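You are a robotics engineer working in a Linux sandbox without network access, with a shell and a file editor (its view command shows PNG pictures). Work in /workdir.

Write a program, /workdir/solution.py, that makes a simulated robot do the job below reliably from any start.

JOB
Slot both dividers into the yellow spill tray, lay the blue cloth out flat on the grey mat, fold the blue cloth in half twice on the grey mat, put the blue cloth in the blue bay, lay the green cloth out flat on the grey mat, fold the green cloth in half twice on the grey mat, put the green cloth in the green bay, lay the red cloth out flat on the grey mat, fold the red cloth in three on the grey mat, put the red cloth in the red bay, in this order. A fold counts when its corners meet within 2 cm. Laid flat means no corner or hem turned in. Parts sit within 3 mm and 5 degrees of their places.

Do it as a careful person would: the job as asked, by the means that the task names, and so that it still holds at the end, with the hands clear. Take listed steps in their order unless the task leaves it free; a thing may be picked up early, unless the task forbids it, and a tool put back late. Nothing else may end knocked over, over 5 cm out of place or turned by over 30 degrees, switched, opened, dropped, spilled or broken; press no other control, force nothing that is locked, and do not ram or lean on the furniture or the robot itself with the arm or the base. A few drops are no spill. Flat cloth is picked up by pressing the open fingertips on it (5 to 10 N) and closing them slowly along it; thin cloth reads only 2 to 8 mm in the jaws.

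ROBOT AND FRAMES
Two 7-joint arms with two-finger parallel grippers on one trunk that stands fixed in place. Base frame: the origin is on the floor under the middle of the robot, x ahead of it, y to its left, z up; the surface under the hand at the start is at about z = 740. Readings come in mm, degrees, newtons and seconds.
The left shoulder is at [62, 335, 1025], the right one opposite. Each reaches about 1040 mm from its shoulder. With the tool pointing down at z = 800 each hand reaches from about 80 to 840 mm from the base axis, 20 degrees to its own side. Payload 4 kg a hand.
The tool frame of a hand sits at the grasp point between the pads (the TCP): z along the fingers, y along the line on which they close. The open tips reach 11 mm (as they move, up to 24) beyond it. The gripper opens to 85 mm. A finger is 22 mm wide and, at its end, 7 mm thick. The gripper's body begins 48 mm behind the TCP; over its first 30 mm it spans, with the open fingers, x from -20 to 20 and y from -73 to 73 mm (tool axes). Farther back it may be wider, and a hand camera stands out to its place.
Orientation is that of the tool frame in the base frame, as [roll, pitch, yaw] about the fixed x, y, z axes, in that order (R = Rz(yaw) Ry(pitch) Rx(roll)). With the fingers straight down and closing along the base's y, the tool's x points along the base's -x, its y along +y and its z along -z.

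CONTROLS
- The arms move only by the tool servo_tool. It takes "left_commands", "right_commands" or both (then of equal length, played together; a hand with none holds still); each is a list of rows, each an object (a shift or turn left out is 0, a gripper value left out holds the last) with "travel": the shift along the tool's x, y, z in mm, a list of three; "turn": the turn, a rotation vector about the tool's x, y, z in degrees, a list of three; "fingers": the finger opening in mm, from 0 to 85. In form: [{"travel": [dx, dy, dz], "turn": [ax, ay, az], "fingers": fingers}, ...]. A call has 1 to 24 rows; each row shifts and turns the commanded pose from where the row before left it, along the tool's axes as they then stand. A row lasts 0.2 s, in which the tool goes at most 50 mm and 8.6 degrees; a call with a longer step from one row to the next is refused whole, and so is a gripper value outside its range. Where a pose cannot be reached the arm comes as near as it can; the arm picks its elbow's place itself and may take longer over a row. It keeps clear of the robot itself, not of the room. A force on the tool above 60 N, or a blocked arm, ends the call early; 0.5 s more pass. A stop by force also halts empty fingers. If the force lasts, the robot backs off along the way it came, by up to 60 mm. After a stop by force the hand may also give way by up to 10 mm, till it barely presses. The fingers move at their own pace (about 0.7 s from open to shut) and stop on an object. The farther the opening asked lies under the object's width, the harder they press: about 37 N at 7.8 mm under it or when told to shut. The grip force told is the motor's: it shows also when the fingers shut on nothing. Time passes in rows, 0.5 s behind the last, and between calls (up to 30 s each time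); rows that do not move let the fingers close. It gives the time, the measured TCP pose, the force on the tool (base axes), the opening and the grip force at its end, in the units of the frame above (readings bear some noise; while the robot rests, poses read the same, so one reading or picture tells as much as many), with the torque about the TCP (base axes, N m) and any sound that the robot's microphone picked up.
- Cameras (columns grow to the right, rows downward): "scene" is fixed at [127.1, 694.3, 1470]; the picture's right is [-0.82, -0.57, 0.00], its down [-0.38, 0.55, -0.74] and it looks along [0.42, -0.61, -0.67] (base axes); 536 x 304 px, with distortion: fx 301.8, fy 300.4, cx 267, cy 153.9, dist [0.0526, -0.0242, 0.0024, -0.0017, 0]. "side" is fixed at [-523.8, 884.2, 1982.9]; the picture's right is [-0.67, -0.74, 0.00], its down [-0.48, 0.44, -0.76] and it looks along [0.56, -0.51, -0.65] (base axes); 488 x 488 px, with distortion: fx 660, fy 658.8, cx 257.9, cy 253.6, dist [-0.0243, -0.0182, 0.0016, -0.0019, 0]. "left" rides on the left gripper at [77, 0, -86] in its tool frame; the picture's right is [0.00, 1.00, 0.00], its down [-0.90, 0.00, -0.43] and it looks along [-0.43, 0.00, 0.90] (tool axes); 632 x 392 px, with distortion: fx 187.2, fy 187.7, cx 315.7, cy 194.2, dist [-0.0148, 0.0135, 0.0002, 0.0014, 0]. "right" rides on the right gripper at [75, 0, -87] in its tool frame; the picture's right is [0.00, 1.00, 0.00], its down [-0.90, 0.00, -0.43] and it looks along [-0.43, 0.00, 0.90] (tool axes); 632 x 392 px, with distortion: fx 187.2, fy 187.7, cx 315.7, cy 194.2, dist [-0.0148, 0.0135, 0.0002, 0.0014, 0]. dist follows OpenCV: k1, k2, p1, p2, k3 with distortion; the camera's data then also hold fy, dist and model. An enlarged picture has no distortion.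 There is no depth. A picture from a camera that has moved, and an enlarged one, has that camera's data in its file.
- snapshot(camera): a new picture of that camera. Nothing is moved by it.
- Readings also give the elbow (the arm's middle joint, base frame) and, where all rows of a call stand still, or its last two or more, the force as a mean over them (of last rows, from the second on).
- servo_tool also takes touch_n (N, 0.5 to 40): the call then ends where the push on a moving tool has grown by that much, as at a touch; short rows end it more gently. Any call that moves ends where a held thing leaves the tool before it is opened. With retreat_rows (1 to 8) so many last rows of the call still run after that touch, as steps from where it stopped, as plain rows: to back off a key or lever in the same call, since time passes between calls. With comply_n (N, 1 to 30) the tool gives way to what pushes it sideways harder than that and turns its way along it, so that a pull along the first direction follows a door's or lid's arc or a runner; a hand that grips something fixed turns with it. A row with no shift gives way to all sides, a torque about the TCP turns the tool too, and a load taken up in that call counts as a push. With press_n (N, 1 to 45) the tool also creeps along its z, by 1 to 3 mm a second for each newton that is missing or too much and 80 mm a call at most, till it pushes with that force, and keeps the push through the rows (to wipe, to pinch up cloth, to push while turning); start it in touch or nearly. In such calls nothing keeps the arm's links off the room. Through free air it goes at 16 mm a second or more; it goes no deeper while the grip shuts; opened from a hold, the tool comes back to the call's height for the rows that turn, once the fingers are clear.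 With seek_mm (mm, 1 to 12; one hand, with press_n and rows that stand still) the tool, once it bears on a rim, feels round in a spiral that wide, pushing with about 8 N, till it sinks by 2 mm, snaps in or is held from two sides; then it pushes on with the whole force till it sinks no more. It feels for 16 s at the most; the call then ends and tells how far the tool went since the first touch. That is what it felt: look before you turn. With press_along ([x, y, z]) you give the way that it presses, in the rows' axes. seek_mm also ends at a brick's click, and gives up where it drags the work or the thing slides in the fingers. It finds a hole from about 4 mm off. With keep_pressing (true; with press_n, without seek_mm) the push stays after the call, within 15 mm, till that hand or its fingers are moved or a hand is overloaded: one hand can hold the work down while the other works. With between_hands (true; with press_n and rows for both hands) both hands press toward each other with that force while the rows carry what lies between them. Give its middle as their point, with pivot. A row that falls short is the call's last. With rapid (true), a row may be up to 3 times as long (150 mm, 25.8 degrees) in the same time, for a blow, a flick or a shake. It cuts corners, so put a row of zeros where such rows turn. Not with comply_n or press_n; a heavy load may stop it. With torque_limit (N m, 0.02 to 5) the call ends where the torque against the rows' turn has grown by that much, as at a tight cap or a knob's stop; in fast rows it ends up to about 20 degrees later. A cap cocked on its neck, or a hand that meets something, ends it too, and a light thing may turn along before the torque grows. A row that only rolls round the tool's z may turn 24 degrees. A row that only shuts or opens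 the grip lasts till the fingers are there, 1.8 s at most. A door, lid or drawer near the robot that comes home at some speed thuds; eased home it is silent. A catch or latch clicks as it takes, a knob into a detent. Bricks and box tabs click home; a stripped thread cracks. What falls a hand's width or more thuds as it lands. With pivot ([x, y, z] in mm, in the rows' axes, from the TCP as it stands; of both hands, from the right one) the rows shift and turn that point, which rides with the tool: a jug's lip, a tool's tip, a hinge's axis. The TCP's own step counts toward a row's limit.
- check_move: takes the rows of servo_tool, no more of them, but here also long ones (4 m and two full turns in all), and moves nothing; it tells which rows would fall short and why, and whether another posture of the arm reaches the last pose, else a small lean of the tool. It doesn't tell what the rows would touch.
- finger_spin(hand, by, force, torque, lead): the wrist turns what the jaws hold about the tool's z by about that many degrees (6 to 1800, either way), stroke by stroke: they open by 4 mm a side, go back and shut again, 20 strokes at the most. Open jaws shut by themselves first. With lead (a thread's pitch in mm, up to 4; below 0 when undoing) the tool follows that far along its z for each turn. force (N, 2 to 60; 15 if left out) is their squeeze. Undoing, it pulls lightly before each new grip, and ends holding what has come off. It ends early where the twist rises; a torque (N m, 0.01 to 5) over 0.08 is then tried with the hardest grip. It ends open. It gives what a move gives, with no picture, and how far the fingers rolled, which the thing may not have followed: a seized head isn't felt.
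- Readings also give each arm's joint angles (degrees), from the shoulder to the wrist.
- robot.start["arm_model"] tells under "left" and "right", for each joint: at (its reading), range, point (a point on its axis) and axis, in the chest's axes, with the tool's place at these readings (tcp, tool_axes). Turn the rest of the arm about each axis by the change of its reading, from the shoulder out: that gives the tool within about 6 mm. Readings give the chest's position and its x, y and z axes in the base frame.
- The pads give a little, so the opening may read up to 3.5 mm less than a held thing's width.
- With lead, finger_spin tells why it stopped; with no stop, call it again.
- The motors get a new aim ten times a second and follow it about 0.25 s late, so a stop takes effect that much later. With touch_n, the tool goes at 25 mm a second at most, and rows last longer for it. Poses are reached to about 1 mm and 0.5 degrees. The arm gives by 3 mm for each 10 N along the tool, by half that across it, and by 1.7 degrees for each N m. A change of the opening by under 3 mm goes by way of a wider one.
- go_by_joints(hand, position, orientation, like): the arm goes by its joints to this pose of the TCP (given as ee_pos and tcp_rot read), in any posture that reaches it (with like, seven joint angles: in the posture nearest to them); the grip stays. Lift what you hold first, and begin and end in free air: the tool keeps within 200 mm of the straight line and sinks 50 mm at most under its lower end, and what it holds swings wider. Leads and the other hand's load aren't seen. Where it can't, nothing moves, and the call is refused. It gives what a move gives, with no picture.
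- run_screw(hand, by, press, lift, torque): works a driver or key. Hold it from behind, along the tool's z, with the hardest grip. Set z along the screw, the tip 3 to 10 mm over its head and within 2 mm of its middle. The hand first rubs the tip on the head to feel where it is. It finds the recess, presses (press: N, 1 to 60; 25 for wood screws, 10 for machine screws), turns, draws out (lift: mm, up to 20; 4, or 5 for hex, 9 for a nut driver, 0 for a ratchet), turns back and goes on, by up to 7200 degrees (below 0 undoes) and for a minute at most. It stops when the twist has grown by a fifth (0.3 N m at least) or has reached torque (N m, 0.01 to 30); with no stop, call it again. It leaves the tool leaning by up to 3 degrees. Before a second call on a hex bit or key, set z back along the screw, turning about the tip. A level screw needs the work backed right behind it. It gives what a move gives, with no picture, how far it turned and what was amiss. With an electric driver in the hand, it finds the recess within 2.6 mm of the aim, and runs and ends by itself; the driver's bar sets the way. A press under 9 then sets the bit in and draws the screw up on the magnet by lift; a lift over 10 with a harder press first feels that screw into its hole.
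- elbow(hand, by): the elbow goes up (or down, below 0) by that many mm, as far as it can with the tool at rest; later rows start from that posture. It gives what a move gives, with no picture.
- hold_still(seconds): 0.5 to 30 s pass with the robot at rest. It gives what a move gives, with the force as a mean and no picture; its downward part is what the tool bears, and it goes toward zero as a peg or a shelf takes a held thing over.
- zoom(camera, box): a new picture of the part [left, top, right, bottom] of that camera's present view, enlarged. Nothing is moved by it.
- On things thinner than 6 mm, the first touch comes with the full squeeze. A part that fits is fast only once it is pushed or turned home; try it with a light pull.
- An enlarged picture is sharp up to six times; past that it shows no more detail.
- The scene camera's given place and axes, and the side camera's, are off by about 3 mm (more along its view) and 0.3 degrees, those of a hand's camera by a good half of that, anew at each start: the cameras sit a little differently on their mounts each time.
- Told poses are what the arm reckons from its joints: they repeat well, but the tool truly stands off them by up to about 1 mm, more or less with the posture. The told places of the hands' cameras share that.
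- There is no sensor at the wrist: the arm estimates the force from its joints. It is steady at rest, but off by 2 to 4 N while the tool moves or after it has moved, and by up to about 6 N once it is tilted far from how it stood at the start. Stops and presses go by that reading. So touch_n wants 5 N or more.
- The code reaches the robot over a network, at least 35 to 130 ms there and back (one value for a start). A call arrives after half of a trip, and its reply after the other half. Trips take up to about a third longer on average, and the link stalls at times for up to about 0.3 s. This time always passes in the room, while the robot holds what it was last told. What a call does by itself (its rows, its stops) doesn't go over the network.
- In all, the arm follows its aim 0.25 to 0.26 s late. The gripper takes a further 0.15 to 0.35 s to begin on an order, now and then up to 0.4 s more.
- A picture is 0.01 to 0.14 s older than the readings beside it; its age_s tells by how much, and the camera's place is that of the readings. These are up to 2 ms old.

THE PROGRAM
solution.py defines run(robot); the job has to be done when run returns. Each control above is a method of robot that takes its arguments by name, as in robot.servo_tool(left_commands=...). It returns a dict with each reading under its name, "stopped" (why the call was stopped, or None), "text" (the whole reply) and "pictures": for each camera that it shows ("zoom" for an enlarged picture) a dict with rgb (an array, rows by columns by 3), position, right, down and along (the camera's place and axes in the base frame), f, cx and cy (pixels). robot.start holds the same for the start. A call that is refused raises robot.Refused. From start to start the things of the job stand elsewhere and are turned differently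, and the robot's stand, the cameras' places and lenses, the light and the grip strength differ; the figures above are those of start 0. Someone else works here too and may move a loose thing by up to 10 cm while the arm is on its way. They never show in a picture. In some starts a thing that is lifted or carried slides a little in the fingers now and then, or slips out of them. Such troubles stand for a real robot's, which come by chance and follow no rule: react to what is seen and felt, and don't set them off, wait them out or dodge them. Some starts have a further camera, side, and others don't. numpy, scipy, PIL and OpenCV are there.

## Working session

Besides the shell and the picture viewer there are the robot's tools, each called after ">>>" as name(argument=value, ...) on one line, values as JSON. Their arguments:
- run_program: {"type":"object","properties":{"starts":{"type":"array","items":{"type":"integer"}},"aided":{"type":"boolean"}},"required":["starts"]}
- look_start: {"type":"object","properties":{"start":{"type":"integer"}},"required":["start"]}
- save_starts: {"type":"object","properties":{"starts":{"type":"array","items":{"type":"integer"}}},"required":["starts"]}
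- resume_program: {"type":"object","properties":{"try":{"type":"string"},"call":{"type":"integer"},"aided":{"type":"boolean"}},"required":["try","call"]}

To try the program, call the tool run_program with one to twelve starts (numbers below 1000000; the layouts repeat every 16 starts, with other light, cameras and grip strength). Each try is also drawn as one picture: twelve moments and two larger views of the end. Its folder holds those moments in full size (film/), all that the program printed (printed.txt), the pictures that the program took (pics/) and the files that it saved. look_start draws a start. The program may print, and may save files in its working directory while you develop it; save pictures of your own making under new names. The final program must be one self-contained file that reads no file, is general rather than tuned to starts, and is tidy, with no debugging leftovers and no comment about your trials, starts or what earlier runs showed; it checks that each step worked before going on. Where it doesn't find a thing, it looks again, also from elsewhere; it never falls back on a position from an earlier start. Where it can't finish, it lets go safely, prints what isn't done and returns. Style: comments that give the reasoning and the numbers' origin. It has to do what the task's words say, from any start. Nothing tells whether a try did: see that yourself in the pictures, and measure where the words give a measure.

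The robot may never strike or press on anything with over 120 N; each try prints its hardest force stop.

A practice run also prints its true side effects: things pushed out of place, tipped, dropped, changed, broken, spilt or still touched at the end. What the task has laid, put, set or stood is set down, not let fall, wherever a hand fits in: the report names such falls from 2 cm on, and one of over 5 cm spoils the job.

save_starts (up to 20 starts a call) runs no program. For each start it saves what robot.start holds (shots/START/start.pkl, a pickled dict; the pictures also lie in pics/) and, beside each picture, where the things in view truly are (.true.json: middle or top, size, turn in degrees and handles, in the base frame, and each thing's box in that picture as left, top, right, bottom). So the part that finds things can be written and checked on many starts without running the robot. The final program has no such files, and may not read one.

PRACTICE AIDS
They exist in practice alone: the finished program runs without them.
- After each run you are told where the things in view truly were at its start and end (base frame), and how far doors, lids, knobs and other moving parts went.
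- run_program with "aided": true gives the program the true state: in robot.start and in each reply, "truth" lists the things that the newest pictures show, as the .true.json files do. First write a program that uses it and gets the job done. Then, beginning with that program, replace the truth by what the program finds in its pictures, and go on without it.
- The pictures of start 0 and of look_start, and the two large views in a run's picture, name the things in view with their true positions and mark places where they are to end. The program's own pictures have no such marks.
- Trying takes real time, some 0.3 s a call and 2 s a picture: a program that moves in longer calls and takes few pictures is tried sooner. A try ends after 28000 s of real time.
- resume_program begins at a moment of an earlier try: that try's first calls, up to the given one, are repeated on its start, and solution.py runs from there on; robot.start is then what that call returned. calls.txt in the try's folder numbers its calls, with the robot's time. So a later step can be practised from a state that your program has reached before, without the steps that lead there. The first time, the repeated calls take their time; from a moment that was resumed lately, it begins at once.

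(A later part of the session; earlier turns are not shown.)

```bash
cd /workdir; cat dev/d_cloth.py
```

```text
# ---------------------------------------------------------------- handling cloth

P = dict(tol=14., tries=1, short3=0., stow_bite=38., bite=30., tilt=3., force=7., apex=0.75, slant=50., lay_slant=15., fold_slant=35., slack=8.,
         open=26., sweep=20., arc=(62., 62.), tip=12., halve_side=20., brush=75., brush2=50., inset=5., lean=24, two=3.3, push=15., ops=14,
         iron_lay=True, shut=10., over=6., bite2=32., lift=3., part=102., side2=14.)

PLEAT = 16.  # So much cloth goes into each side of a pleat in the jaws.

# Where a pose is out of reach: (a lean away from the shoulder, less of the slant asked for), in degrees; the least first.
EASINGS = sorted(itertools.product((0, 8, -8, 16, -16, 24, -24), (0, 10, 20, 35)), key=lambda e: abs(e[0]) + e[1])


def tip_pose(point, z, rot):
    """The pose with the shut fingertips over the point and their lowest edge at height z."""
    return vec(point, z + 11 * abs(rot[2, 0]) + 7 * abs(rot[2, 1])) - TIP * rot[:, 2], rot


class Grip:
    """A pinch: the open jaws come down with their middle at `first` and shut at `point`, along
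    `inward`. With a tilt, the finger on the side away from `inward` is the lower one."""

    def __init__(self, first, point, inward, width, tilt=0., lean=0., lean_cost=0.5):
        self.first, self.point, self.inward, self.width, self.tilt = first, point, inward, width, tilt
        self.lean = lean  # The lean wished for, toward the left of `inward`.
        self.lean_cost, self.slant_cost = lean_cost, 0.
        # The openings that tell of a good hold. Empty jaws read 0.1 mm or less, a pleat of one layer 1.5 to 3.
        self.gaps = 0.5, 20


def pleat(point, across, width=42., **options):
    """A pinch with both fingers on the cloth."""
    return Grip(point, point, across, width, **options)


def hem_grip(edge, inward, pinned=False, bite=None, lean_cost=0.5):
    """A pinch square to an edge, with the outer finger on the table beside it. The plain one draws
    the top layer toward the edge. In the pinned one the inner finger stays put while the outer
    one shoves all layers into the jaws, and the rest of the cloth lies still."""
    bite = bite or P['bite']
    first = edge + (bite - 8) / 2 * inward
    return Grip(first, edge + bite * inward if pinned else first, inward, bite + 8, P['tilt'] if pinned else 2., lean_cost=lean_cost)


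class Cloth:
    def __init__(self, rig, room, colour):
        self.rig, self.room, self.colour, self.size = rig, room, colour, vec(CLOTHS[colour])
        self.mat, self.z = room.mat, MAT_TOP
        self.place, self.ahead = None, np.zeros(2)
        self.missed = []

    # -- looking

    def view(self, place, radius, height):
        """The outline, if the cloth lies about there and is wholly in view."""
        rig = self.rig
        for _ in range(3):
            centre = vec(place, MAT_TOP + height)
            self.room.present('left', rig.view_pose('left', centre, 400, 0))
            shape = find_cloth(rig.close_up('left', ring(centre, radius, MAT_TOP)), self.colour, centre, self.mat, self.room.over_tray)
            if shape is None:
                break
            self.place = place = (shape.outline.min(0) + shape.outline.max(0)) / 2
            if shape.whole:
                return shape
            radius = max(radius + 40, 195)
        return None

    def look(self, radius=195., height=1.):
        known = [] if self.place is None else [self.place]
        spots = self.room.search(lambda pic: spot_cloth(pic, self.colour, self.room.over_tray), self.mat + vec(150, 230))
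        for place in itertools.chain(known, spots):
            shape = self.view(place, radius, height)
            if shape is not None:
                return shape
        raise Trouble('the %s cloth is not to be seen' % self.colour)

    # -- planning and doing one move of the cloth

    def ways(self, hand, grip, track):
        """All ways in which the hand can take the grip and follow the track of (place, height over
        the mat, swing about the vertical[, slant of the fingers, its heading]): a list of (cost, poses, bodies)."""
        rig, chain, found = self.rig, self.rig.chain[hand], []
        # At the pinch the hand leans only about the closing line, so that both fingers touch.
        for side, lean in itertools.product((90, -90), (0, 8, -8, 16, -16, 24, -24, 32, -32)):
            spin = heading(grip.inward) + side
            rot = tipped(grip.tilt, heading(grip.inward)) @ hand_down(spin, lean, spin)
            poses, cost, swung = [tip_pose(grip.point, self.z, rot)], grip.lean_cost * abs(lean * side / 90 - grip.lean), 0
            postures = [chain.posture(*poses[0])]
            for xy, height, swing, *slant in track:
                if postures[-1] is None:
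                    break
                degrees, toward = slant or (0, 0)
                turned = turn_about(UP, swing) @ rot
                for extra, short in EASINGS:
                    if short <= degrees:
                        pose = tip_pose(xy, self.z + height, tipped(extra, rig.outward(hand, xy)) @ tipped(degrees - short, toward) @ turned)
                        posture = chain.posture(*pose)
                        if posture is not None:
                            break
                # The wrist must not have to go round the other way, which would wring the cloth.
                wrung = abs(rig.tilt_and_spin(hand, *pose)[3] - rig.tilt_and_spin(hand, *poses[-1])[3] - swing + swung) > 120
                poses.append(pose)
                postures.append(None if wrung else posture)
                cost, swung = cost + 0.15 * abs(extra) + grip.slant_cost * short, swing
            if postures[-1] is not None:
                # With its wrist nearly straight the arm swings its elbow out, and on the right there is a wall.
                cost += 4 * (hand == 'right') * max(max(32 - q[5], 0) * (q[0] < 15) for q, _, _ in postures)
                found.append((cost, poses, [chain.body(pose, posture) for pose, posture in zip(poses, postures)]))
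        return sorted(found, key=lambda way: way[0])

    def plan(self, choices):
        """The best of the choices, each (cost, {hand: (grip, track)}, anything), as
        ({hand: (grip, poses)}, anything); or None."""
        best, least = None, np.inf
        for cost, jobs, note in sorted(choices, key=lambda c: c[0]):
            if cost >= least:
                break
            options = list(itertools.takewhile(bool, (self.ways(h, *job) for h, job in jobs.items())))
            for ways in itertools.product(*options) if len(options) == len(jobs) else ():
                total = cost + sum(w[0] for w in ways)
                if total >= least:
                    continue
                room = min(map(clearance, ways[0][2], ways[1][2])) if len(ways) == 2 else 50
                total += max(30 - room, 0)
                if room > 15 and total < least:
                    best, least = ({h: (jobs[h][0], w[1]) for h, w in zip(jobs, ways)}, note), total
        return best

    def work_jaws(self, jobs, start, end, shifts, force):
        """With the fingertips pressed on the cloth, go from one opening to another while the hands shift."""
        rig = self.rig
        # The push must have built up before the fingers begin to move.
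        rig.play({h: [{'fingers': float(start[h])}] * 8 for h in jobs}, press_n=force)
        for _ in range(4):
            left = {h: (end - rig.gap(h)) / (end - start[h]) for h in jobs}
            count = max(int(max(abs(end - rig.gap(h)) for h in jobs) // 4), 1)
            rows = {h: [{'fingers': float(f), 'travel': (rig.rot(h).T @ vec(shifts[h], 0) * left[h] / count).tolist()}
                        for f in np.linspace(min(rig.gap(h), 85), end, count + 1)[1:]] * any(map(norm, shifts.values())) + [{'fingers': float(end)}]
                    for h in jobs}
            # A call may end early where cloth slips about between the fingers.
            if not rig.play(rows, press_n=force):
                return

    def pinch(self, jobs):
        rig = self.rig
        widths = {h: grip.width for h, (grip, _) in jobs.items()}
        shoves = {h: grip.point - grip.first for h, (grip, _) in jobs.items()}
        firsts = {h: (poses[0][0] - vec(shoves[h], -1), poses[0][1]) for h, (_, poses) in jobs.items()}
        failed = list(jobs)
        if self.room.approach(firsts, widths):
            self.work_jaws(jobs, widths, 0, shoves, P['force'])
            failed = [h for h, (grip, _) in jobs.items() if not grip.gaps[0] < rig.gap(h) < grip.gaps[1]]
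            if not failed:
                self.missed = []
                return True
            # Opened on the cloth, the fingers draw the pleat out again.
            rig.play({h: [{'fingers': 0.8 * widths[h]}] for h in jobs}, press_n=5)
        self.missed += [jobs[h][0].point for h in failed]
        rig.move({h: (rig.pos(h) + 70 * UP, None) for h in jobs})
        return False

    def carry(self, jobs, step, first=1, last=None):
        """Follow the tracks to their ends even if a hand loses its hold, so that nothing is let fall."""
        self.rig.follow({h: poses[first:last] for h, (_, poses) in jobs.items()}, step)

    @staticmethod
    def landing(hem, ahead, swing, layers, slant):
        """The stages of a track that put a held hem down at `hem`; see set_down."""
        low, end, (behind, high) = 1.7 * layers + 3, hem - 2 * PLEAT * ahead, P['arc']
        return [(end, low, swing), (end + P['sweep'] * ahead, low, swing)] + [
            (hem - (P['tip'] + s) * ahead, low + z, swing, lean, heading(-ahead)) for s, z, lean in (
                (0.4 * behind, 0.6 * high, 0.5 * P['slant']), (behind, high, P['slant']), (0.3 * behind, 0.45 * high, slant), (0, 0, slant))]

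    def set_down(self, jobs):
        """The pinch has doubled the hem over, and the cloth keeps that crease. So the jaws open, stand the
        flap up, take it anew, bend it the other way and put it down."""
        rig = self.rig
        rig.set_fingers(jobs, P['open'])
        self.carry(jobs, 7, -5, -4)
        rig.set_fingers(jobs, 0)
        # Bent by one hand alone, the hem would draw the cloth askew.
        self.carry(jobs, 25, -4 if all(rig.gap(h) > 0.5 for h in jobs) else -1)
        self.withdraw(jobs)

    @staticmethod
    def ironing(hem, ahead, swing, layers):
        return [(hem - s * ahead, 1.7 * layers + z, swing) for s, z in ((32, 3), (36, 28), (64, 28), (64, P['lift']), (16, P['lift']))]

    def iron(self, jobs, ahead):
        rig = self.rig
        rig.set_fingers(jobs, 25)
        self.carry(jobs, 25, -4, -1)
        self.carry(jobs, 8, -1)
        self.work_jaws(jobs, {h: 25 for h in jobs}, P['shut'], {h: -ahead * (25 - P['shut']) / 2 for h in jobs}, 5)
        rig.move({h: (rig.pos(h) + 60 * UP, None) for h in jobs}, step=25)

    def withdraw(self, jobs, opening=14):
        """Open a little and draw the fingers back along themselves, then up."""
        rig = self.rig
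        rig.set_fingers(jobs, opening)
        rig.move({h: [(rig.pos(h) - 28 * rig.rot(h)[:, 2] + z * UP, None) for z in (0, 60)] for h in jobs}, step=25)

    # -- laying out

    def drag_out(self, grip):
        """Lift the cloth by a corner till it hangs free, and trail it across the mat."""
        x, choices = np.clip(self.mat[0], 400, 450), []
        for turned, (hand, side) in itertools.product((0, 30, -30, 60, -60), (('left', 1), ('right', -1))):
            grip_ = pleat(grip.point, along(heading(grip.inward) + turned))
            swing = wrap(90 - heading(grip_.inward), 180)
            path = ((330, norm(self.size)), (30, 90), (-100, 8)) if side > 0 else ((-150, norm(self.size) + 10), (90, 100), (220, 8))
            track = [(grip.point, 150, 0)] + [(vec(x, self.mat[1] + y), z, swing) for y, z in path]
            choices.append((abs(turned) / 2 + 40 * (side < 0), {hand: (grip_, track)}, -side * Y))
        plan = self.plan(choices)
        if plan and self.pinch(plan[0]):
            self.carry(plan[0], 45)
            self.withdraw(plan[0], 36)
            self.place, self.ahead = self.mat + 60 * Y, plan[1]
        return plan is not None

    def stretch(self, jobs, most):
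        """Move the hands apart till the cloth is taut between them. Returns their spacing."""
        rig = self.rig
        a, b = ((rig.pos(h) + TIP * rig.rot(h)[:, 2])[:2] for h in jobs)
        out = dict(zip(jobs, (unit(a - b), unit(b - a))))
        # The force reads up to 4 N off while the arm moves.
        rig.move({h: (rig.pos(h) + vec(out[h], 0) * (most - norm(a - b)) / 2, None) for h in jobs}, step=4, touch_n=6)
        a, b = ((rig.pos(h) + TIP * rig.rot(h)[:, 2])[:2] for h in jobs)
        return norm(a - b) - P['slack']

    def lay(self, grips, spacing, hem):
        """Lift the cloth by two grips, the first at a corner and the second some `spacing` mm away along the
        cloth, and trail it onto the mat. `hem` is the length of the hem if they are at its ends and it lies straight.
        The cloth is turned over by this, so that the pinched hem ends on top."""
        choices, chord = [], grips[1].point - grips[0].point
        inward = normal(unit(chord)) * (1 if normal(chord) @ (grips[0].inward + grips[1].inward) > 0 else -1)
        crosswise = spacing > self.size.max()
        for (ahead, cost), order, turns in itertools.product(((X, 0), (-X, 8), (-Y, -4)), (HANDS, HANDS[::-1]), (0, 1)):
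            swing = wrap(heading(ahead) - heading(inward))
            swing -= turns * 360 * np.sign(swing)
            # The mat is longer along y, and so the cloth is to lie.
            wide, deep = self.size[::-1] if ahead[0] else self.size
            if abs(swing) > 190 or (hem and hem != wide) or (crosswise and ahead[1]):
                continue
            onward = turn_about(UP, swing)[:2, :2] @ unit(chord)
            middle = self.mat + 40 * crosswise * Y - max(wide - 28 - spacing, 0) * (not hem) / 2 * onward
            deep = norm(self.size) / 2 + 25 if crosswise else deep
            hang = (deep if hem or crosswise else np.hypot(self.size.max(), self.size.max() - spacing)) - 25
            start = middle - (deep / 2 + (55 if ahead[0] > 0 else 25 if ahead[0] else 110)) * ahead
            jobs, centre = {}, grips[0].point + chord / 2
            for h, grip, side in zip(order, grips, (-0.5, 0.5)):
                turn = swing + wrap(heading(inward) - heading(grip.inward)) * (not crosswise)
                line, end = side * spacing * onward, middle + deep / 2 * ahead
                # Half way to the mat, the hem has made half of its swing.
                jobs[h] = grip, [(grip.point, 140, 0), ((centre + start) / 2 + turn_about(UP, swing / 2)[:2, :2] @ (side * chord), hang + 30, turn / 2),
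                                 (start + side * norm(chord) * onward, hang + 30, turn), (start + line + 20 * ahead, hang - 5, turn),
                                 (end + line - 100 * ahead, 50, turn), (end + line - 60 * ahead, 20, turn)
< truncated lines 261-296 >
... 4] + abs(shape.sides[k] - hem) + 100 * np.mean(shape.shadow[beside])
                points = [shape.outline[np.linalg.norm(shape.outline - p, axis=1).argmin()] for p in (a + 15 * e, b - 15 * e)]
                found.append((400 - 4 * flaws, [hem_grip(p, normal(e)) for p in points], norm(points[0] - points[1]), hem))
        # A long straight side is likely a hem if it casts little shadow, ends at a right angle, and hung lowest and so lies hindmost.
        for start, length, angles in shape.straights():
            side = shape.span(start, 0, length)
            ends = [15 + 35 / np.tan(np.radians(np.clip(angle, 35, 90))) for angle in angles]
            grips = [grip_at(start + int(ends[0])), grip_at(start + length - int(ends[1]))][::1 if abs(angles[0] - 90) < abs(angles[1] - 90) else -1]
            trust = (0.85 + 0.25 * shape.inward[side].mean(0) @ self.ahead) / (1 + (np.mean(shape.shadow[side]) / 0.16) ** 2)
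            trust /= 1 + (np.abs(vec(angles) - 90).min() / 25) ** 2
            spacing = norm(grips[1].point - grips[0].point)
            if 115 < spacing and length < self.size.max() + 12:
                found.append((trust * (spacing - 40), grips, spacing, None))
        # Any two corners of the cloth's own will do, whatever lies between them.
        rear = (shape.outline @ self.ahead).min() + 25 * norm(self.ahead)
        own = [1 / (1 + (c['doubt'] * (0.6 if c['tip'] @ self.ahead < rear else 0.85)) ** 3) for c in shape.corners]
        for (corner, trust), (other, other_trust) in itertools.permutations(zip(shape.corners, own), 2):
            grips, length = [grip_at(corner['index'] + 14), grip_at(other['index'] - 14)], (other['index'] - corner['index']) % count
            apart, hem = norm(grips[1].point - grips[0].point), self.hem_length(length + 6)
            if length < count / 2 and 110 < apart < self.size.max() - 20:
                straight = abs(length - hem) < 20 and apart > hem - 42
                found.append((trust * other_trust * (300 if straight else 200), grips,
                              apart if straight else max(apart, self.size.min() - 28), hem if straight else None))
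        # The two ends of a long narrow shape are opposite corners; hung by them, the cloth opens to a triangle.
        points = shape.outline[::4]
        a, b = (points[i] for i in divmod(int(np.linalg.norm(points[:, None] - points, axis=2).argmax()), len(points)))
        if norm(b - a) > 0.6 * norm(self.size):
            ends = [(p, unit(points[np.linalg.norm(points - p, axis=1) < 45].mean(0) - p)) for p in (a, b)]
            found.append((70 if shape.area < 0.48 * self.size.prod() else 30, [pleat(p + 18 * inward, inward) for p, inward in ends], norm(self.size) - 40, None))
        for corner, trust in zip(shape.corners, own):
            inward = unit(corner['sides'][1] + corner['sides'][-1])
            found.append((45 * trust, [pleat(corner['tip'] + 18 * inward, inward)], None, None))
        return sorted(found, key=lambda f: -f[0] * 0.3 ** sum(norm(g.point - p) < 15 for g in f[1] for p in self.missed))

    def on_mat(self, shape):
        return (np.abs(shape.outline - self.mat) < MAT / 2 + 4).all()

    def is_flat(self, shape):
        """A hem that is turned in takes 16 mm or more off a side, and such a corner leaves a gap of 11 mm or more."""
        due = min((self.size[[0, 1, 0, 1]], self.size[[1, 0, 1, 0]]), key=lambda sides: norm(sides - shape.sides))
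        return (np.abs(shape.sides - due).max() < 15 and shape.missing.max() < 9 and shape.area > 0.945 * self.size.prod()
                and self.on_mat(shape))

    def lay_flat(self):
        area, stalls = 0, 0
        for _ in range(P['ops']):
            shape = self.look()
            if self.is_flat(shape):
                return shape
            # A cloth that comes no further open has been held by two layers.
            stalls = stalls + 1 if 0.4 < shape.area / self.size.prod() < 0.8 and shape.area < 1.08 * area else 0
            area = shape.area
            for _, grips, spacing, hem in self.offers(shape, stalls % 2 == 1):
                if self.lay(grips, spacing, hem) if spacing else self.drag_out(*grips):
                    break
        raise Trouble('the %s cloth does not lie flat' % self.colour)

    # -- folding

    def measure(self, side, due, layers):
        """The outline, if it is a rectangle of the due size (along the edge that faces `side`, and square to it) on the mat."""
        shape = self.look(170, 1.7 * layers - 1)
        fits = np.abs(shape.extent(side) - due).max() < P['tol'] and shape.area > 0.88 * np.prod(due)
        return shape if fits and self.on_mat(shape) else None

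    def drape(self, choices):
        """Fold without touching a corner: lift the cloth by two pleats on the line of the fold, so that both parts hang
        down, and trail them onto the mat; the hinder part ends on top. Each choice is (cost, the two grips, the
        swing about the vertical, where their middle ends, the way of trailing, the lengths that hang, longest first)."""
        plans = []
        for (cost, grips, swing, end, ahead, hangs), order in itertools.product(choices, (HANDS, HANDS[::-1])):
            # Each hem brushes along for a good way before more cloth comes down, or a curled one would be tucked under.
            slant = 30 if ahead[1] else 8
            stages = [(0, 6, slant), (0.2 * hangs[-1] + 5, 0.25 * hangs[-1] + 4, slant)]
            for hang in hangs[::-1]:
                run = stages[-1][0] + 0.8 * hang - stages[-1][1]
                stages += [(run + 10, 0.8 * hang, 0), (run + 10 + (P['brush'] if hang == hangs[0] else P['brush2']), 0.95 * hang, 0)]
            stages.append((stages[-1][0] + 10, hangs[0] + 30, 0))
            middle, jobs = (grips[0].point + grips[1].point) / 2, {}
            for h, grip in zip(order, grips):
                line = end + turn_about(UP, swing)[:2, :2] @ (grip.point - middle)
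                jobs[h] = grip, [(grip.point, hangs[0] + 30, 0)] + [(line - s * ahead, z, swing, slant, heading(-ahead)) for s, z, slant in stages[::-1]]
                grip.slant_cost = 0.1
            plans.append((cost + 0.1 * abs(swing), jobs, (ahead, end - (hangs[0] / 2 - 10) * ahead)))
        plan = self.plan(plans)
        if plan is None or not self.pinch(plan[0]):
            return False
        jobs, (self.ahead, self.place) = plan
        self.carry(jobs, 25)
        self.withdraw(jobs)
        return True

    def first_fold(self, shape, side, part, crease, ahead):
        """The choice for drape that folds so many mm at the edge facing `side` onto the rest, with the crease ending at `crease`."""
        a, b, c, d = shape.edge(side)
        e, depth = unit(b + c - a - d), norm(c + d - a - b) / 2
        length = self.hem_length(depth)
        middle, reach = (a + b + c + d) / 4 - (length / 2 - part) * normal(e), norm(b + c - a - d) / 4 - P['halve_side']
        grips = [pleat(middle + sign * reach * e, normal(e)) for sign in (-1, 1)]
        hangs = sorted({part - PLEAT, length - part - PLEAT}, reverse=True)
        return grips, wrap(heading(ahead) - heading(normal(e))), crease - PLEAT * ahead, ahead, hangs

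    def bare_margin(self, shape, by):
        """Cloth slides freely on cloth, so a pleat takes the top layer alone. The open fingers therefore
        stroke that layer back from the middle of the open edge, till they can bear on both."""
        rig, (edge, e) = self.rig, shape.middle_of_edge(X)
        grip = pleat(edge + 22 * normal(e), e, width=70, lean=16, lean_cost=1)
        plan = self.plan([(0, {h: (grip, [])}, None) for h in HANDS])
        for hand, (_, [(pos, rot)]) in plan[0].items() if plan else ():
            if self.room.approach({hand: (pos + 4 * UP, rot)}, {hand: grip.width}):
                rig.play({hand: [{}] * 6}, press_n=5)
                rig.play({hand: [{'travel': (rig.rot(hand).T @ vec(normal(e) * by / 4, 0)).tolist()}] * 4}, press_n=5)
            rig.move({hand: (rig.pos(hand) + 60 * UP, None)})

    def second_fold(self, shape):
        """The choice for drape that halves the doubled cloth, whose open edge faces away from the robot."""
        (edge, e), (spine, _) = shape.middle_of_edge(X), shape.middle_of_edge(-X)
        # The one hand leans so that the corners of its fingertips, 11 mm from their middle, bear on the bared margin.
        grips = [pleat(edge + (P['inset'] + 10) * normal(e), e, width=68, lean=P['lean'], lean_cost=5),
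                 pleat(spine - 12 * normal(e), e, width=68, lean=-8, lean_cost=0.3)]
        grips[0].gaps = P['two'], 12
        end = vec((grips[0].point[0] + grips[1].point[0]) / 2, self.mat[1] - 85)
        return grips, wrap(90 - heading(e)), end, -Y, [self.size[0] / 2 - 2 * PLEAT]

    def fold_in_four(self, shape):
        half = self.size[0] / 2
        # The hands reach the open edge best some 470 mm from the robot's middle.
        crease = vec(np.clip(470, self.mat[0] - 5, self.mat[0] + 60) - half, self.mat[1])
        for _ in range(3):
            if self.drape([(0, *self.first_fold(shape, side, half, crease, -X)) for side in (X, Y, -Y)]):
                break
            shape = self.lay_flat()
        shape = self.measure(X, (2 * half, half), 2)
        for _ in range(3):
            if shape is None:
                break
            if self.turn_over(shape, -Y, 4):
                return self.measure(X, (half, half), 4)
            shape = self.measure(X, (2 * half, half), 2)
        return None

    def turn_over(self, shape, side, layers):
        """Take the single hem that faces `side` over to the opposite edge, as one turns a page."""
        a, b, c, d = shape.edge(side)
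        e, to_e = unit(b - a), unit(c - d)
        swing, reach, ahead = wrap(heading(to_e) - heading(e)), norm(c + d - a - b) / 2, normal(to_e)
        jobs = []
        for sign in (-1, 1):
            offset = sign * (norm(b - a) / 2 - 14)
            # Of two layers, a leaning finger lets the lower hem slip through; at the crease that does no harm.
            loose = layers == 4 and offset * e @ X > 0
            grip = hem_grip((a + b) / 2 + offset * e, normal(e), True, P['bite2'] if layers == 4 else None, 3 if loose else 0.5)
            target = (c + d) / 2 + offset * to_e + P['over'] * ahead
            grip.gaps = 0.5, 12
            track = [(grip.point + share * (target - 2 * PLEAT * ahead - grip.point), z, swing * share)
                     for share, z in ((0.08, 30), (0.5, P['apex'] * reach / 2), (0.9, 30))]
            jobs.append((grip, track + self.ironing(target, ahead, swing, layers)))
        plan = self.plan([(0, dict(zip(order, jobs)), None) for order in (HANDS, HANDS[::-1])])
        if plan is None or not self.pinch(plan[0]):
            return False
        self.carry(plan[0], 25, 1, 5)
        self.iron(plan[0], ahead)
        self.place = (c + d) / 2 - reach / 4 * ahead
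        return True

    def fold_in_three(self, shape):
        """Like a letter: one third is laid in, and the other over it."""
        wide, third = self.size[0], self.size[1] / 3
        # The right hand cannot lean as the last move needs beyond y = 200, so the fold goes to the left only on a mat that lies far to the right.
        ways = ((20 * (self.mat[1] > 35), self.mat + 150 * Y, Y), (10, self.mat - 115 * Y, -Y))
        for _ in range(3):
            ends = [side for side in (X, -X, Y, -Y) if shape.extent(side)[0] < shape.extent(side)[1]]
            if self.drape([(cost, *self.first_fold(shape, side, P['part'], *way)) for side in ends for cost, *way in ways]):
                break
            shape = self.lay_flat()
        for _ in range(3):
            shape = self.measure(Y, (wide, 2 * third + 6), 1.5)
            if shape is None:
                break
            if self.turn_over(shape, -self.ahead, 3):
                return self.measure(Y, (wide, third + 3), 3)
        return None

    # -- stowing

    def slide_in(self, shape):
        """The choices for drawing the packet by the middle of its crease over the tray's wall into the bay behind it."""
        room, (edge, e), depth = self.room, shape.middle_of_edge(-Y), shape.extent(-Y)[1]
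        grip = hem_grip(edge, normal(e), pinned=True, bite=P['stow_bite'], lean_cost=1)
        (x, y), wall = room.labels[self.colour], TRAY[1] / 2
        end, swing = y - depth / 2 + 2 * PLEAT, wrap(room.tray[2] + 90 - heading(grip.inward))
        track = [(grip.point, 12, 0)] + [(room.in_tray(vec(x, y)), z, swing) for y, z in (
            (wall + 45, 40), (wall + 10, 52), (wall - 40, 52), (end - 6, 42), (end - 6, 20), (end, 12))]
        return [(0, {'right': (grip, track)}, None)]

    def lower_in(self, shape):
        """The choices for lifting the strip by one end and trailing it along its bay, the same side up."""
        choices, bay = [], self.room.in_tray(self.room.labels[self.colour])
        for side, way in itertools.product((X, -X), (1, -1)):
            (edge, e), length, ahead = shape.middle_of_edge(side), shape.extent(side)[1], way * along(self.room.tray[2])
            inward = normal(e)
            grip = hem_grip(edge, inward, pinned=True, bite=P['stow_bite'], lean_cost=3)
            hang, floor, swing = length - 2 * PLEAT, FLOOR - MAT_TOP, wrap(heading(ahead) - heading(-inward))
            end, tail = bay + (length / 2 - 2 * PLEAT + 5) * ahead, bay - (length / 2 + 8) * ahead
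            track = [(grip.point + 0.3 * hang * inward, 0.7 * hang, 0), (grip.point + 0.8 * hang * inward, hang + 65, 0),
                     (tail, hang + 65, swing), (tail, floor + hang + 5, swing)]
            track += [(end - hang * s * ahead, floor + 8 + hang * z, swing) for s, z in ((0.75, 0.85), (0.3, 0.4), (0, 0))]
            choices.append((0.1 * abs(swing), {'right': (grip, track)}, None))
        return choices

    def deliver(self, choices):
        plan = self.plan(choices)
        if plan is None or not self.pinch(plan[0]):
            return False
        self.carry(plan[0], 25)
        self.rig.set_fingers(plan[0], 30)
        self.rig.move({'right': (self.rig.pos('right') + 90 * UP, None)}, step=30)
        return True

    def seen_in_bay(self):
        rig, room = self.rig, self.room
        centre = vec(room.in_tray(room.labels[self.colour]), FLOOR + 6)
        room.present('right', rig.view_pose('right', centre, 360, 0))
        return find_cloth(rig.close_up('right', ring(centre, 170, FLOOR)), self.colour, centre, self.mat)

    def put_away(self):
        square = self.size[0] == self.size[1]
        for _ in range(P['tries']):
            shape = (self.fold_in_four if square else self.fold_in_three)(self.lay_flat())
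            for _ in range(3 * bool(shape)):
                if self.deliver((self.slide_in if square else self.lower_in)(shape)):
                    return self.seen_in_bay()
                shape = self.look(170, 5)
        raise Trouble('the %s cloth is not folded' % self.colour)
```

```bash
cd /workdir; cat dev/a_core.py; cat dev/b.sh
```

```text
import itertools
import math

import numpy as np
import cv2
from scipy import ndimage, optimize
from scipy.spatial.transform import Rotation

HANDS = ('left', 'right')
X, Y, UP = np.array([1., 0.]), np.array([0., 1.]), np.array([0., 0., 1.])
TABLE = 740.
MAT, MAT_TOP = np.array([300., 330.]), TABLE + 1
TRAY, FLOOR, RIM = np.array([346., 308.]), TABLE + 4, TABLE + 34
THICK, HIGH = 4., 40.
CLOTHS = {'blue': (260, 260), 'green': (260, 260), 'red': (260, 300)}
TIP = 24.  # The shut fingertips end this far beyond the TCP.


class Trouble(Exception):
    """A step has failed; the text tells which."""


# ---------------------------------------------------------------- geometry

def vec(*parts):
    return np.concatenate([np.atleast_1d(p) for p in parts], dtype=float)


def unit(v):
    return np.asarray(v, float) / max(norm(v), 1e-9)


def norm(v):
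    return math.hypot(*v)


def heading(v):
    return math.degrees(math.atan2(v[1], v[0]))


def along(degrees):
    return np.array([math.cos(math.radians(degrees)), math.sin(math.radians(degrees))])


def normal(v):
    return np.array([-v[1], v[0]], float)


def arc(cosine):
    return math.degrees(math.acos(min(max(cosine, -1), 1)))


def wrap(degrees, period=360.):
    return (degrees + period / 2) % period - period / 2


def turn_about(axis, degrees):
    return cv2.Rodrigues(unit(axis) * np.radians(degrees))[0]


def tipped(lean, toward):
    """The turn that tips downward fingers by `lean` degrees toward the heading `toward`."""
    return turn_about((*along(toward - 90), 0), lean)


def hand_down(camera_side, lean=0., toward=0.):
    """Fingers down, with the hand camera (the tool's x) on the side of the given heading."""
    return tipped(lean, toward) @ turn_about(UP, camera_side) @ np.diag([1., -1., -1.])


def ring(centre, radius, z):
    return np.array([vec(centre[:2] + radius * along(a), z) for a in range(0, 360, 15)])


# ---------------------------------------------------------------- cameras

def project(pic, points):
    """Pixels of base-frame points; points behind the camera land far outside the picture."""
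    d = np.asarray(points, float) - pic['position']
    depth = np.maximum(d @ pic['along'], 1e-3)
    x, y = np.clip(d @ pic['right'] / depth, -3, 3), np.clip(d @ pic['down'] / depth, -3, 3)
    if pic.get('dist') is not None:
        k1, k2, p1, p2, k3 = pic['dist']
        r2 = x * x + y * y
        gain = 1 + np.minimum(r2, 4) * (k1 + np.minimum(r2, 4) * (k2 + np.minimum(r2, 4) * k3))
        x, y = (x * gain + 2 * p1 * x * y + p2 * (r2 + 2 * x * x),
                y * gain + p1 * (r2 + 2 * y * y) + 2 * p2 * x * y)
    return np.stack([pic['f'] * x + pic['cx'], pic.get('fy', pic['f']) * y + pic['cy']], -1)


def sample(pic, points, image=None):
    """The picture's values at base-frame points (a grid of them), and which of them are in view."""
    image = pic['rgb'] if image is None else image
    uv = project(pic, points).astype(np.float32)
    seen = (uv[..., 0] >= 0) & (uv[..., 0] <= image.shape[1] - 1) & (uv[..., 1] >= 0) & (uv[..., 1] <= image.shape[0] - 1)
    return cv2.remap(image, uv[..., 0], uv[..., 1], cv2.INTER_LINEAR, borderMode=cv2.BORDER_REPLICATE), seen


class Plan:
    """A picture redrawn as a map of the level plane at height z: columns along x, rows along y."""

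    def __init__(self, pic, low, high, z, cell):
        self.pic, self.low, self.z, self.cell = pic, vec(low), z, cell
        x, y = np.meshgrid(np.arange(low[0], high[0], cell), np.arange(low[1], high[1], cell))
        self.xy = np.stack([x, y], -1)
        self.rgb, self.seen = sample(pic, np.dstack([x, y, np.full_like(x, z)]))

    def map(self, image):
        """An image that was made from the picture, redrawn likewise."""
        return sample(self.pic, np.dstack([self.xy, np.full(self.seen.shape, self.z)]), image)[0]

    def to_mm(self, pixels):
        return self.low + np.asarray(pixels, float) * self.cell

    def to_px(self, points):
        return (np.asarray(points, float)[..., :2] - self.low) / self.cell


# ---------------------------------------------------------------- arms

class Chain:
    """An arm with its elbow straight up, by the lengths in robot.start, to choose poses that it reaches with ease."""

    def __init__(self, start, hand):
        model = start['arm_model'][hand]
        points, axes, tcp = np.array(model['point']), np.array(model['axis']), vec(model['tcp'])
        self.shoulder = vec(points[0][:2], points[1][2]) + start['chest position']
        links = np.diff([points[1], points[3], points[5], tcp], axis=0)
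        self.lengths = np.linalg.norm(links, axis=1)
        # The two arms count their rolling joints in opposite senses.
        self.senses = np.sign([axes[0][2], 1, 1, 1, axes[4] @ links[1], 1, axes[6] @ links[2]])

    def posture(self, pos, rot):
        """(joint angles, elbow, wrist) at a pose, or None if it is out of easy reach."""
        upper, fore, hand = self.lengths
        wrist = pos - hand * rot[:, 2]
        span = wrist - self.shoulder
        bend = arc((span @ span - upper ** 2 - fore ** 2) / (2 * upper * fore))
        lift = heading((span[2], norm(span[:2]))) - heading(upper * X + fore * along(bend))
        (x, y), (c, s) = along(heading(span)), along(lift + bend)
        rest = np.array([[c * x, c * y, -s], [-y, x, 0], [s * x, s * y, c]]) @ rot * (-1, -1, 1)
        joints = self.senses * (heading(span), lift, 0, bend, heading(rest[:, 2]), arc(rest[2, 2]), heading((-rest[2, 0], rest[2, 1])))
        # Some ten degrees inside the ranges, and clear of a straight elbow or wrist, where the arm swings about.
        if 20 < joints[3] < 138 and abs(joints[4]) < 120 and 16 < joints[5] < 110 and abs(joints[6]) < 155:
            return joints, self.shoulder + upper * along(lift)[[1, 1, 0]] * (x, y, 1), wrist
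        return None

    @staticmethod
    def body(pose, posture):
        """The forearm, hand and camera, as spheres (x, y, z, radius)."""
        (pos, rot), (_, elbow, wrist) = pose, posture
        links = np.vstack([np.linspace(elbow, wrist, 6), np.linspace(wrist, pos - 142 * rot[:, 2], 4)])
        hand = np.array([[0, 0, 5, 18], [0, 30, -40, 24], [0, -30, -40, 24], [0, 0, -90, 42], [76, 25, -100, 28], [76, -25, -100, 28]])
        return np.vstack([np.c_[links, np.full(len(links), 50)], np.c_[pos + hand[:, :3] @ rot.T, hand[:, 3]]])


def clearance(a, b):
    return float((np.linalg.norm(a[:, None, :3] - b[:, :3], axis=2) - a[:, 3:] - b[:, 3]).min())


class Rig:
    """The robot, moved by poses in the base frame."""

    def __init__(self, robot):
        self.robot, self.reply = robot, robot.start
        self.chain = {h: Chain(robot.start, h) for h in HANDS}
        self.mount = {}
        self.trim = {h: np.zeros(3) for h in HANDS}  # How far each camera truly sits from its told place, in tool axes.
        for h in HANDS:
            pic, rot = robot.start['pictures'][h], self.rot(h)
            self.mount[h] = dict(pic, position=rot.T @ (pic['position'] - self.pos(h)),
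                                 **{k: rot.T @ pic[k] for k in ('right', 'down', 'along')})

    def call(self, control, **arguments):
        reply = getattr(self.robot, control)(**arguments)
        if 'left_ee_pos' in reply:
            self.reply = reply
        return reply

    def pos(self, hand):
        return vec(self.reply[hand + '_ee_pos'])

    def rot(self, hand):
        return Rotation.from_euler('xyz', self.reply[hand + '_tcp_rot'], degrees=True).as_matrix()

    def gap(self, hand):
        return self.reply[hand + '_finger_gap']

    def force(self, hand):
        return vec(self.reply[hand + '_contact_force'])

    def outward(self, hand, point):
        """Heading from the shoulder to the point. With the camera on that side the wrist roll is mid-range."""
        return heading(point[:2] - self.chain[hand].shoulder[:2])

    def reaches(self, hand, pos, rot):
        return self.chain[hand].posture(pos, rot) is not None

    def reset_posture(self, hand, pos, rot):
        try:
            self.call('go_by_joints', hand=hand, position=pos.tolist(), like=self.chain[hand].posture(pos, rot)[0].tolist(),
                      orientation=Rotation.from_matrix(rot).as_euler('xyz', degrees=True).tolist())
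        except self.robot.Refused:
            self.move({hand: (pos, rot)})

    def tilt_and_spin(self, hand, pos, rot):
        """An orientation as a tilt of the fingers and a spin about the vertical. The spin is counted
        round the middle of the wrist's range, so that a turn never passes the wrist's end stop."""
        axis = vec(-normal(rot[:, 2]), 0)
        tilt = unit(axis) * np.arctan2(norm(axis), -rot[2, 2])
        spin = heading(rot[:, 0] @ cv2.Rodrigues(tilt)[0])
        middle = self.outward(hand, pos - 300 * rot[:, 2])
        return vec(tilt, middle + wrap(spin - middle))

    def move(self, ways, step=48., fingers=None, **options):
        """Move one hand or both together through lists of poses (position, orientation; None keeps
        it), at most `step` mm a row. Returns why the move was stopped, or None."""
        ways = {h: w if isinstance(w, list) else [w] for h, w in ways.items()}
        states = {h: [vec(self.pos(h), self.tilt_and_spin(h, self.pos(h), self.rot(h)))] for h in ways}
        for k in range(max(len(w) for w in ways.values())):
            goals, count = {}, 1
            for h, way in ways.items():
                pos, rot = way[min(k, len(way) - 1)]
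                last = states[h][-1]
                goals[h] = vec(last[:3] if pos is None else pos,
                               last[3:] if rot is None else self.tilt_and_spin(h, last[:3] if pos is None else pos, rot))
                change = goals[h] - last
                # A row may turn 8.6 degrees.
                turn = np.hypot(np.degrees(norm(change[3:6])), change[6])
                count = max(count, int(np.ceil(norm(change[:3]) / step - 1e-6)), int(np.ceil(turn / 8.)))
            for h in ways:
                states[h] += list(np.linspace(states[h][-1], goals[h], count + 1)[1:])
        rows = {}
        for h, track in states.items():
            rots = [Rotation.from_rotvec(s[3:6]).as_matrix() @ hand_down(s[6]) for s in track]
            rows[h] = [{'travel': (r0.T @ (s1 - s0)[:3]).tolist(),
                        'turn': Rotation.from_matrix(r0.T @ r1).as_rotvec(degrees=True).tolist()}
                       for s0, s1, r0, r1 in zip(track, track[1:], rots, rots[1:])]
            opening = fingers.get(h) if isinstance(fingers, dict) else fingers
            if opening is not None:
                rows[h][0]['fingers'] = float(opening)
        return self.play(rows, **options)

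    def follow(self, ways, step):
        """Like move, but after a stop the hands go on from the leg on which they stand."""
        for _ in range(3):
            hand = next(iter(ways))
            points = np.array([self.pos(hand)] + [pos for pos, _ in ways[hand]])
            stopped = self.move(ways, step)
            if not stopped or 'arm on' in stopped:
                return
            detours = (np.linalg.norm(points[:-1] - self.pos(hand), axis=1) + np.linalg.norm(points[1:] - self.pos(hand), axis=1)
                       - np.linalg.norm(np.diff(points, axis=0), axis=1))
            ways = {h: way[int(detours.argmin()):] for h, way in ways.items()}

    def play(self, rows, **options):
        for first in range(0, len(next(iter(rows.values()))), 24):
            self.call('servo_tool', **{h + '_commands': r[first:first + 24] for h, r in rows.items()}, **options)
            if self.reply['stopped']:
                return self.reply['stopped']
        return None

    def set_fingers(self, hands, *openings, **options):
        return self.play({h: [{'fingers': float(w)} for w in openings] for h in hands}, **options)

    def camera(self, hand, pos=None, rot=None):
        """The hand camera's data with the tool at the given pose, or as it stands."""
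        pos, rot = (self.pos(hand), self.rot(hand)) if pos is None else (pos, rot)
        mount = self.mount[hand]
        return dict(mount, position=pos + rot @ mount['position'], **{k: rot @ mount[k] for k in ('right', 'down', 'along')})

    def wide_view(self, hand):
        """The part of the hand camera's picture that lies above the fingers."""
        pic = self.call('snapshot', camera=hand)['pictures'][hand]
        return dict(pic, rgb=pic['rgb'][:int(pic['cy']) + 8])

    def close_up(self, hand, points):
        """An enlarged picture of the hand's camera that takes in the points."""
        cam = self.camera(hand)
        size = vec(cam['rgb'].shape[1::-1])
        uv = project(cam, points)
        # An enlargement is sharp up to six times.
        half = np.minimum(np.maximum(np.ptp(uv, axis=0), size / 6), size) / 2
        middle = np.clip((uv.min(0) + uv.max(0)) / 2, half, size - half)
        box = np.round(vec(middle - half, middle + half)).astype(int).tolist()
        pic = self.call('zoom', camera=hand, box=box)['pictures']['zoom']
        return dict(pic, position=pic['position'] + self.rot(hand) @ self.trim[hand])

    def view_pose(self, hand, point, distance, camera_side=None):
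        """A pose that shows the point clear of the fingers, as nearly from above as the reach allows."""
        out = self.outward(hand, point)
        for lean in (0, 8, 16, 24, 32, 40, 48):
            rot = hand_down(out if camera_side is None else camera_side, lean, out)
            # Above the fingers the picture spans from 0.37 ahead of the tool's z to 0.59 behind it, per unit of distance.
            pos = point - rot @ (distance * unit([-0.11, 0, 1]) + self.mount[hand]['position'])
            if self.reaches(hand, pos, rot):
                return pos, rot
        raise Trouble('no view of a thing at %s' % np.round(point))

    def side_view(self, hand, point, toward, elevation, distance):
        """A pose that shows the point from the side, looking along the heading `toward`."""
        sight = vec(np.cos(np.radians(elevation)) * along(toward), -np.sin(np.radians(elevation)))
        for side, lean in ((toward, 95), (toward, 85), (toward, 75), (toward + 180, 60), (toward + 180, 70)):
            rot = hand_down(side, lean - elevation, toward)
            pos = point - distance * sight - rot @ self.mount[hand]['position']
            if self.reaches(hand, pos, rot):
                return pos, rot
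        raise Trouble('no view of a thing at %s' % np.round(point))
cd /workdir; cat dev/a_core.py dev/b_cloth_see.py dev/c_see.py dev/c_room.py dev/e_div.py dev/d_cloth.py dev/dbg.py dev/xlib.py dev/xroom.py dev/xdiv.py dev/$1.py > solution.py; (cd /tmp; python3 -c "exec(open('/workdir/solution.py').read())"); date
```

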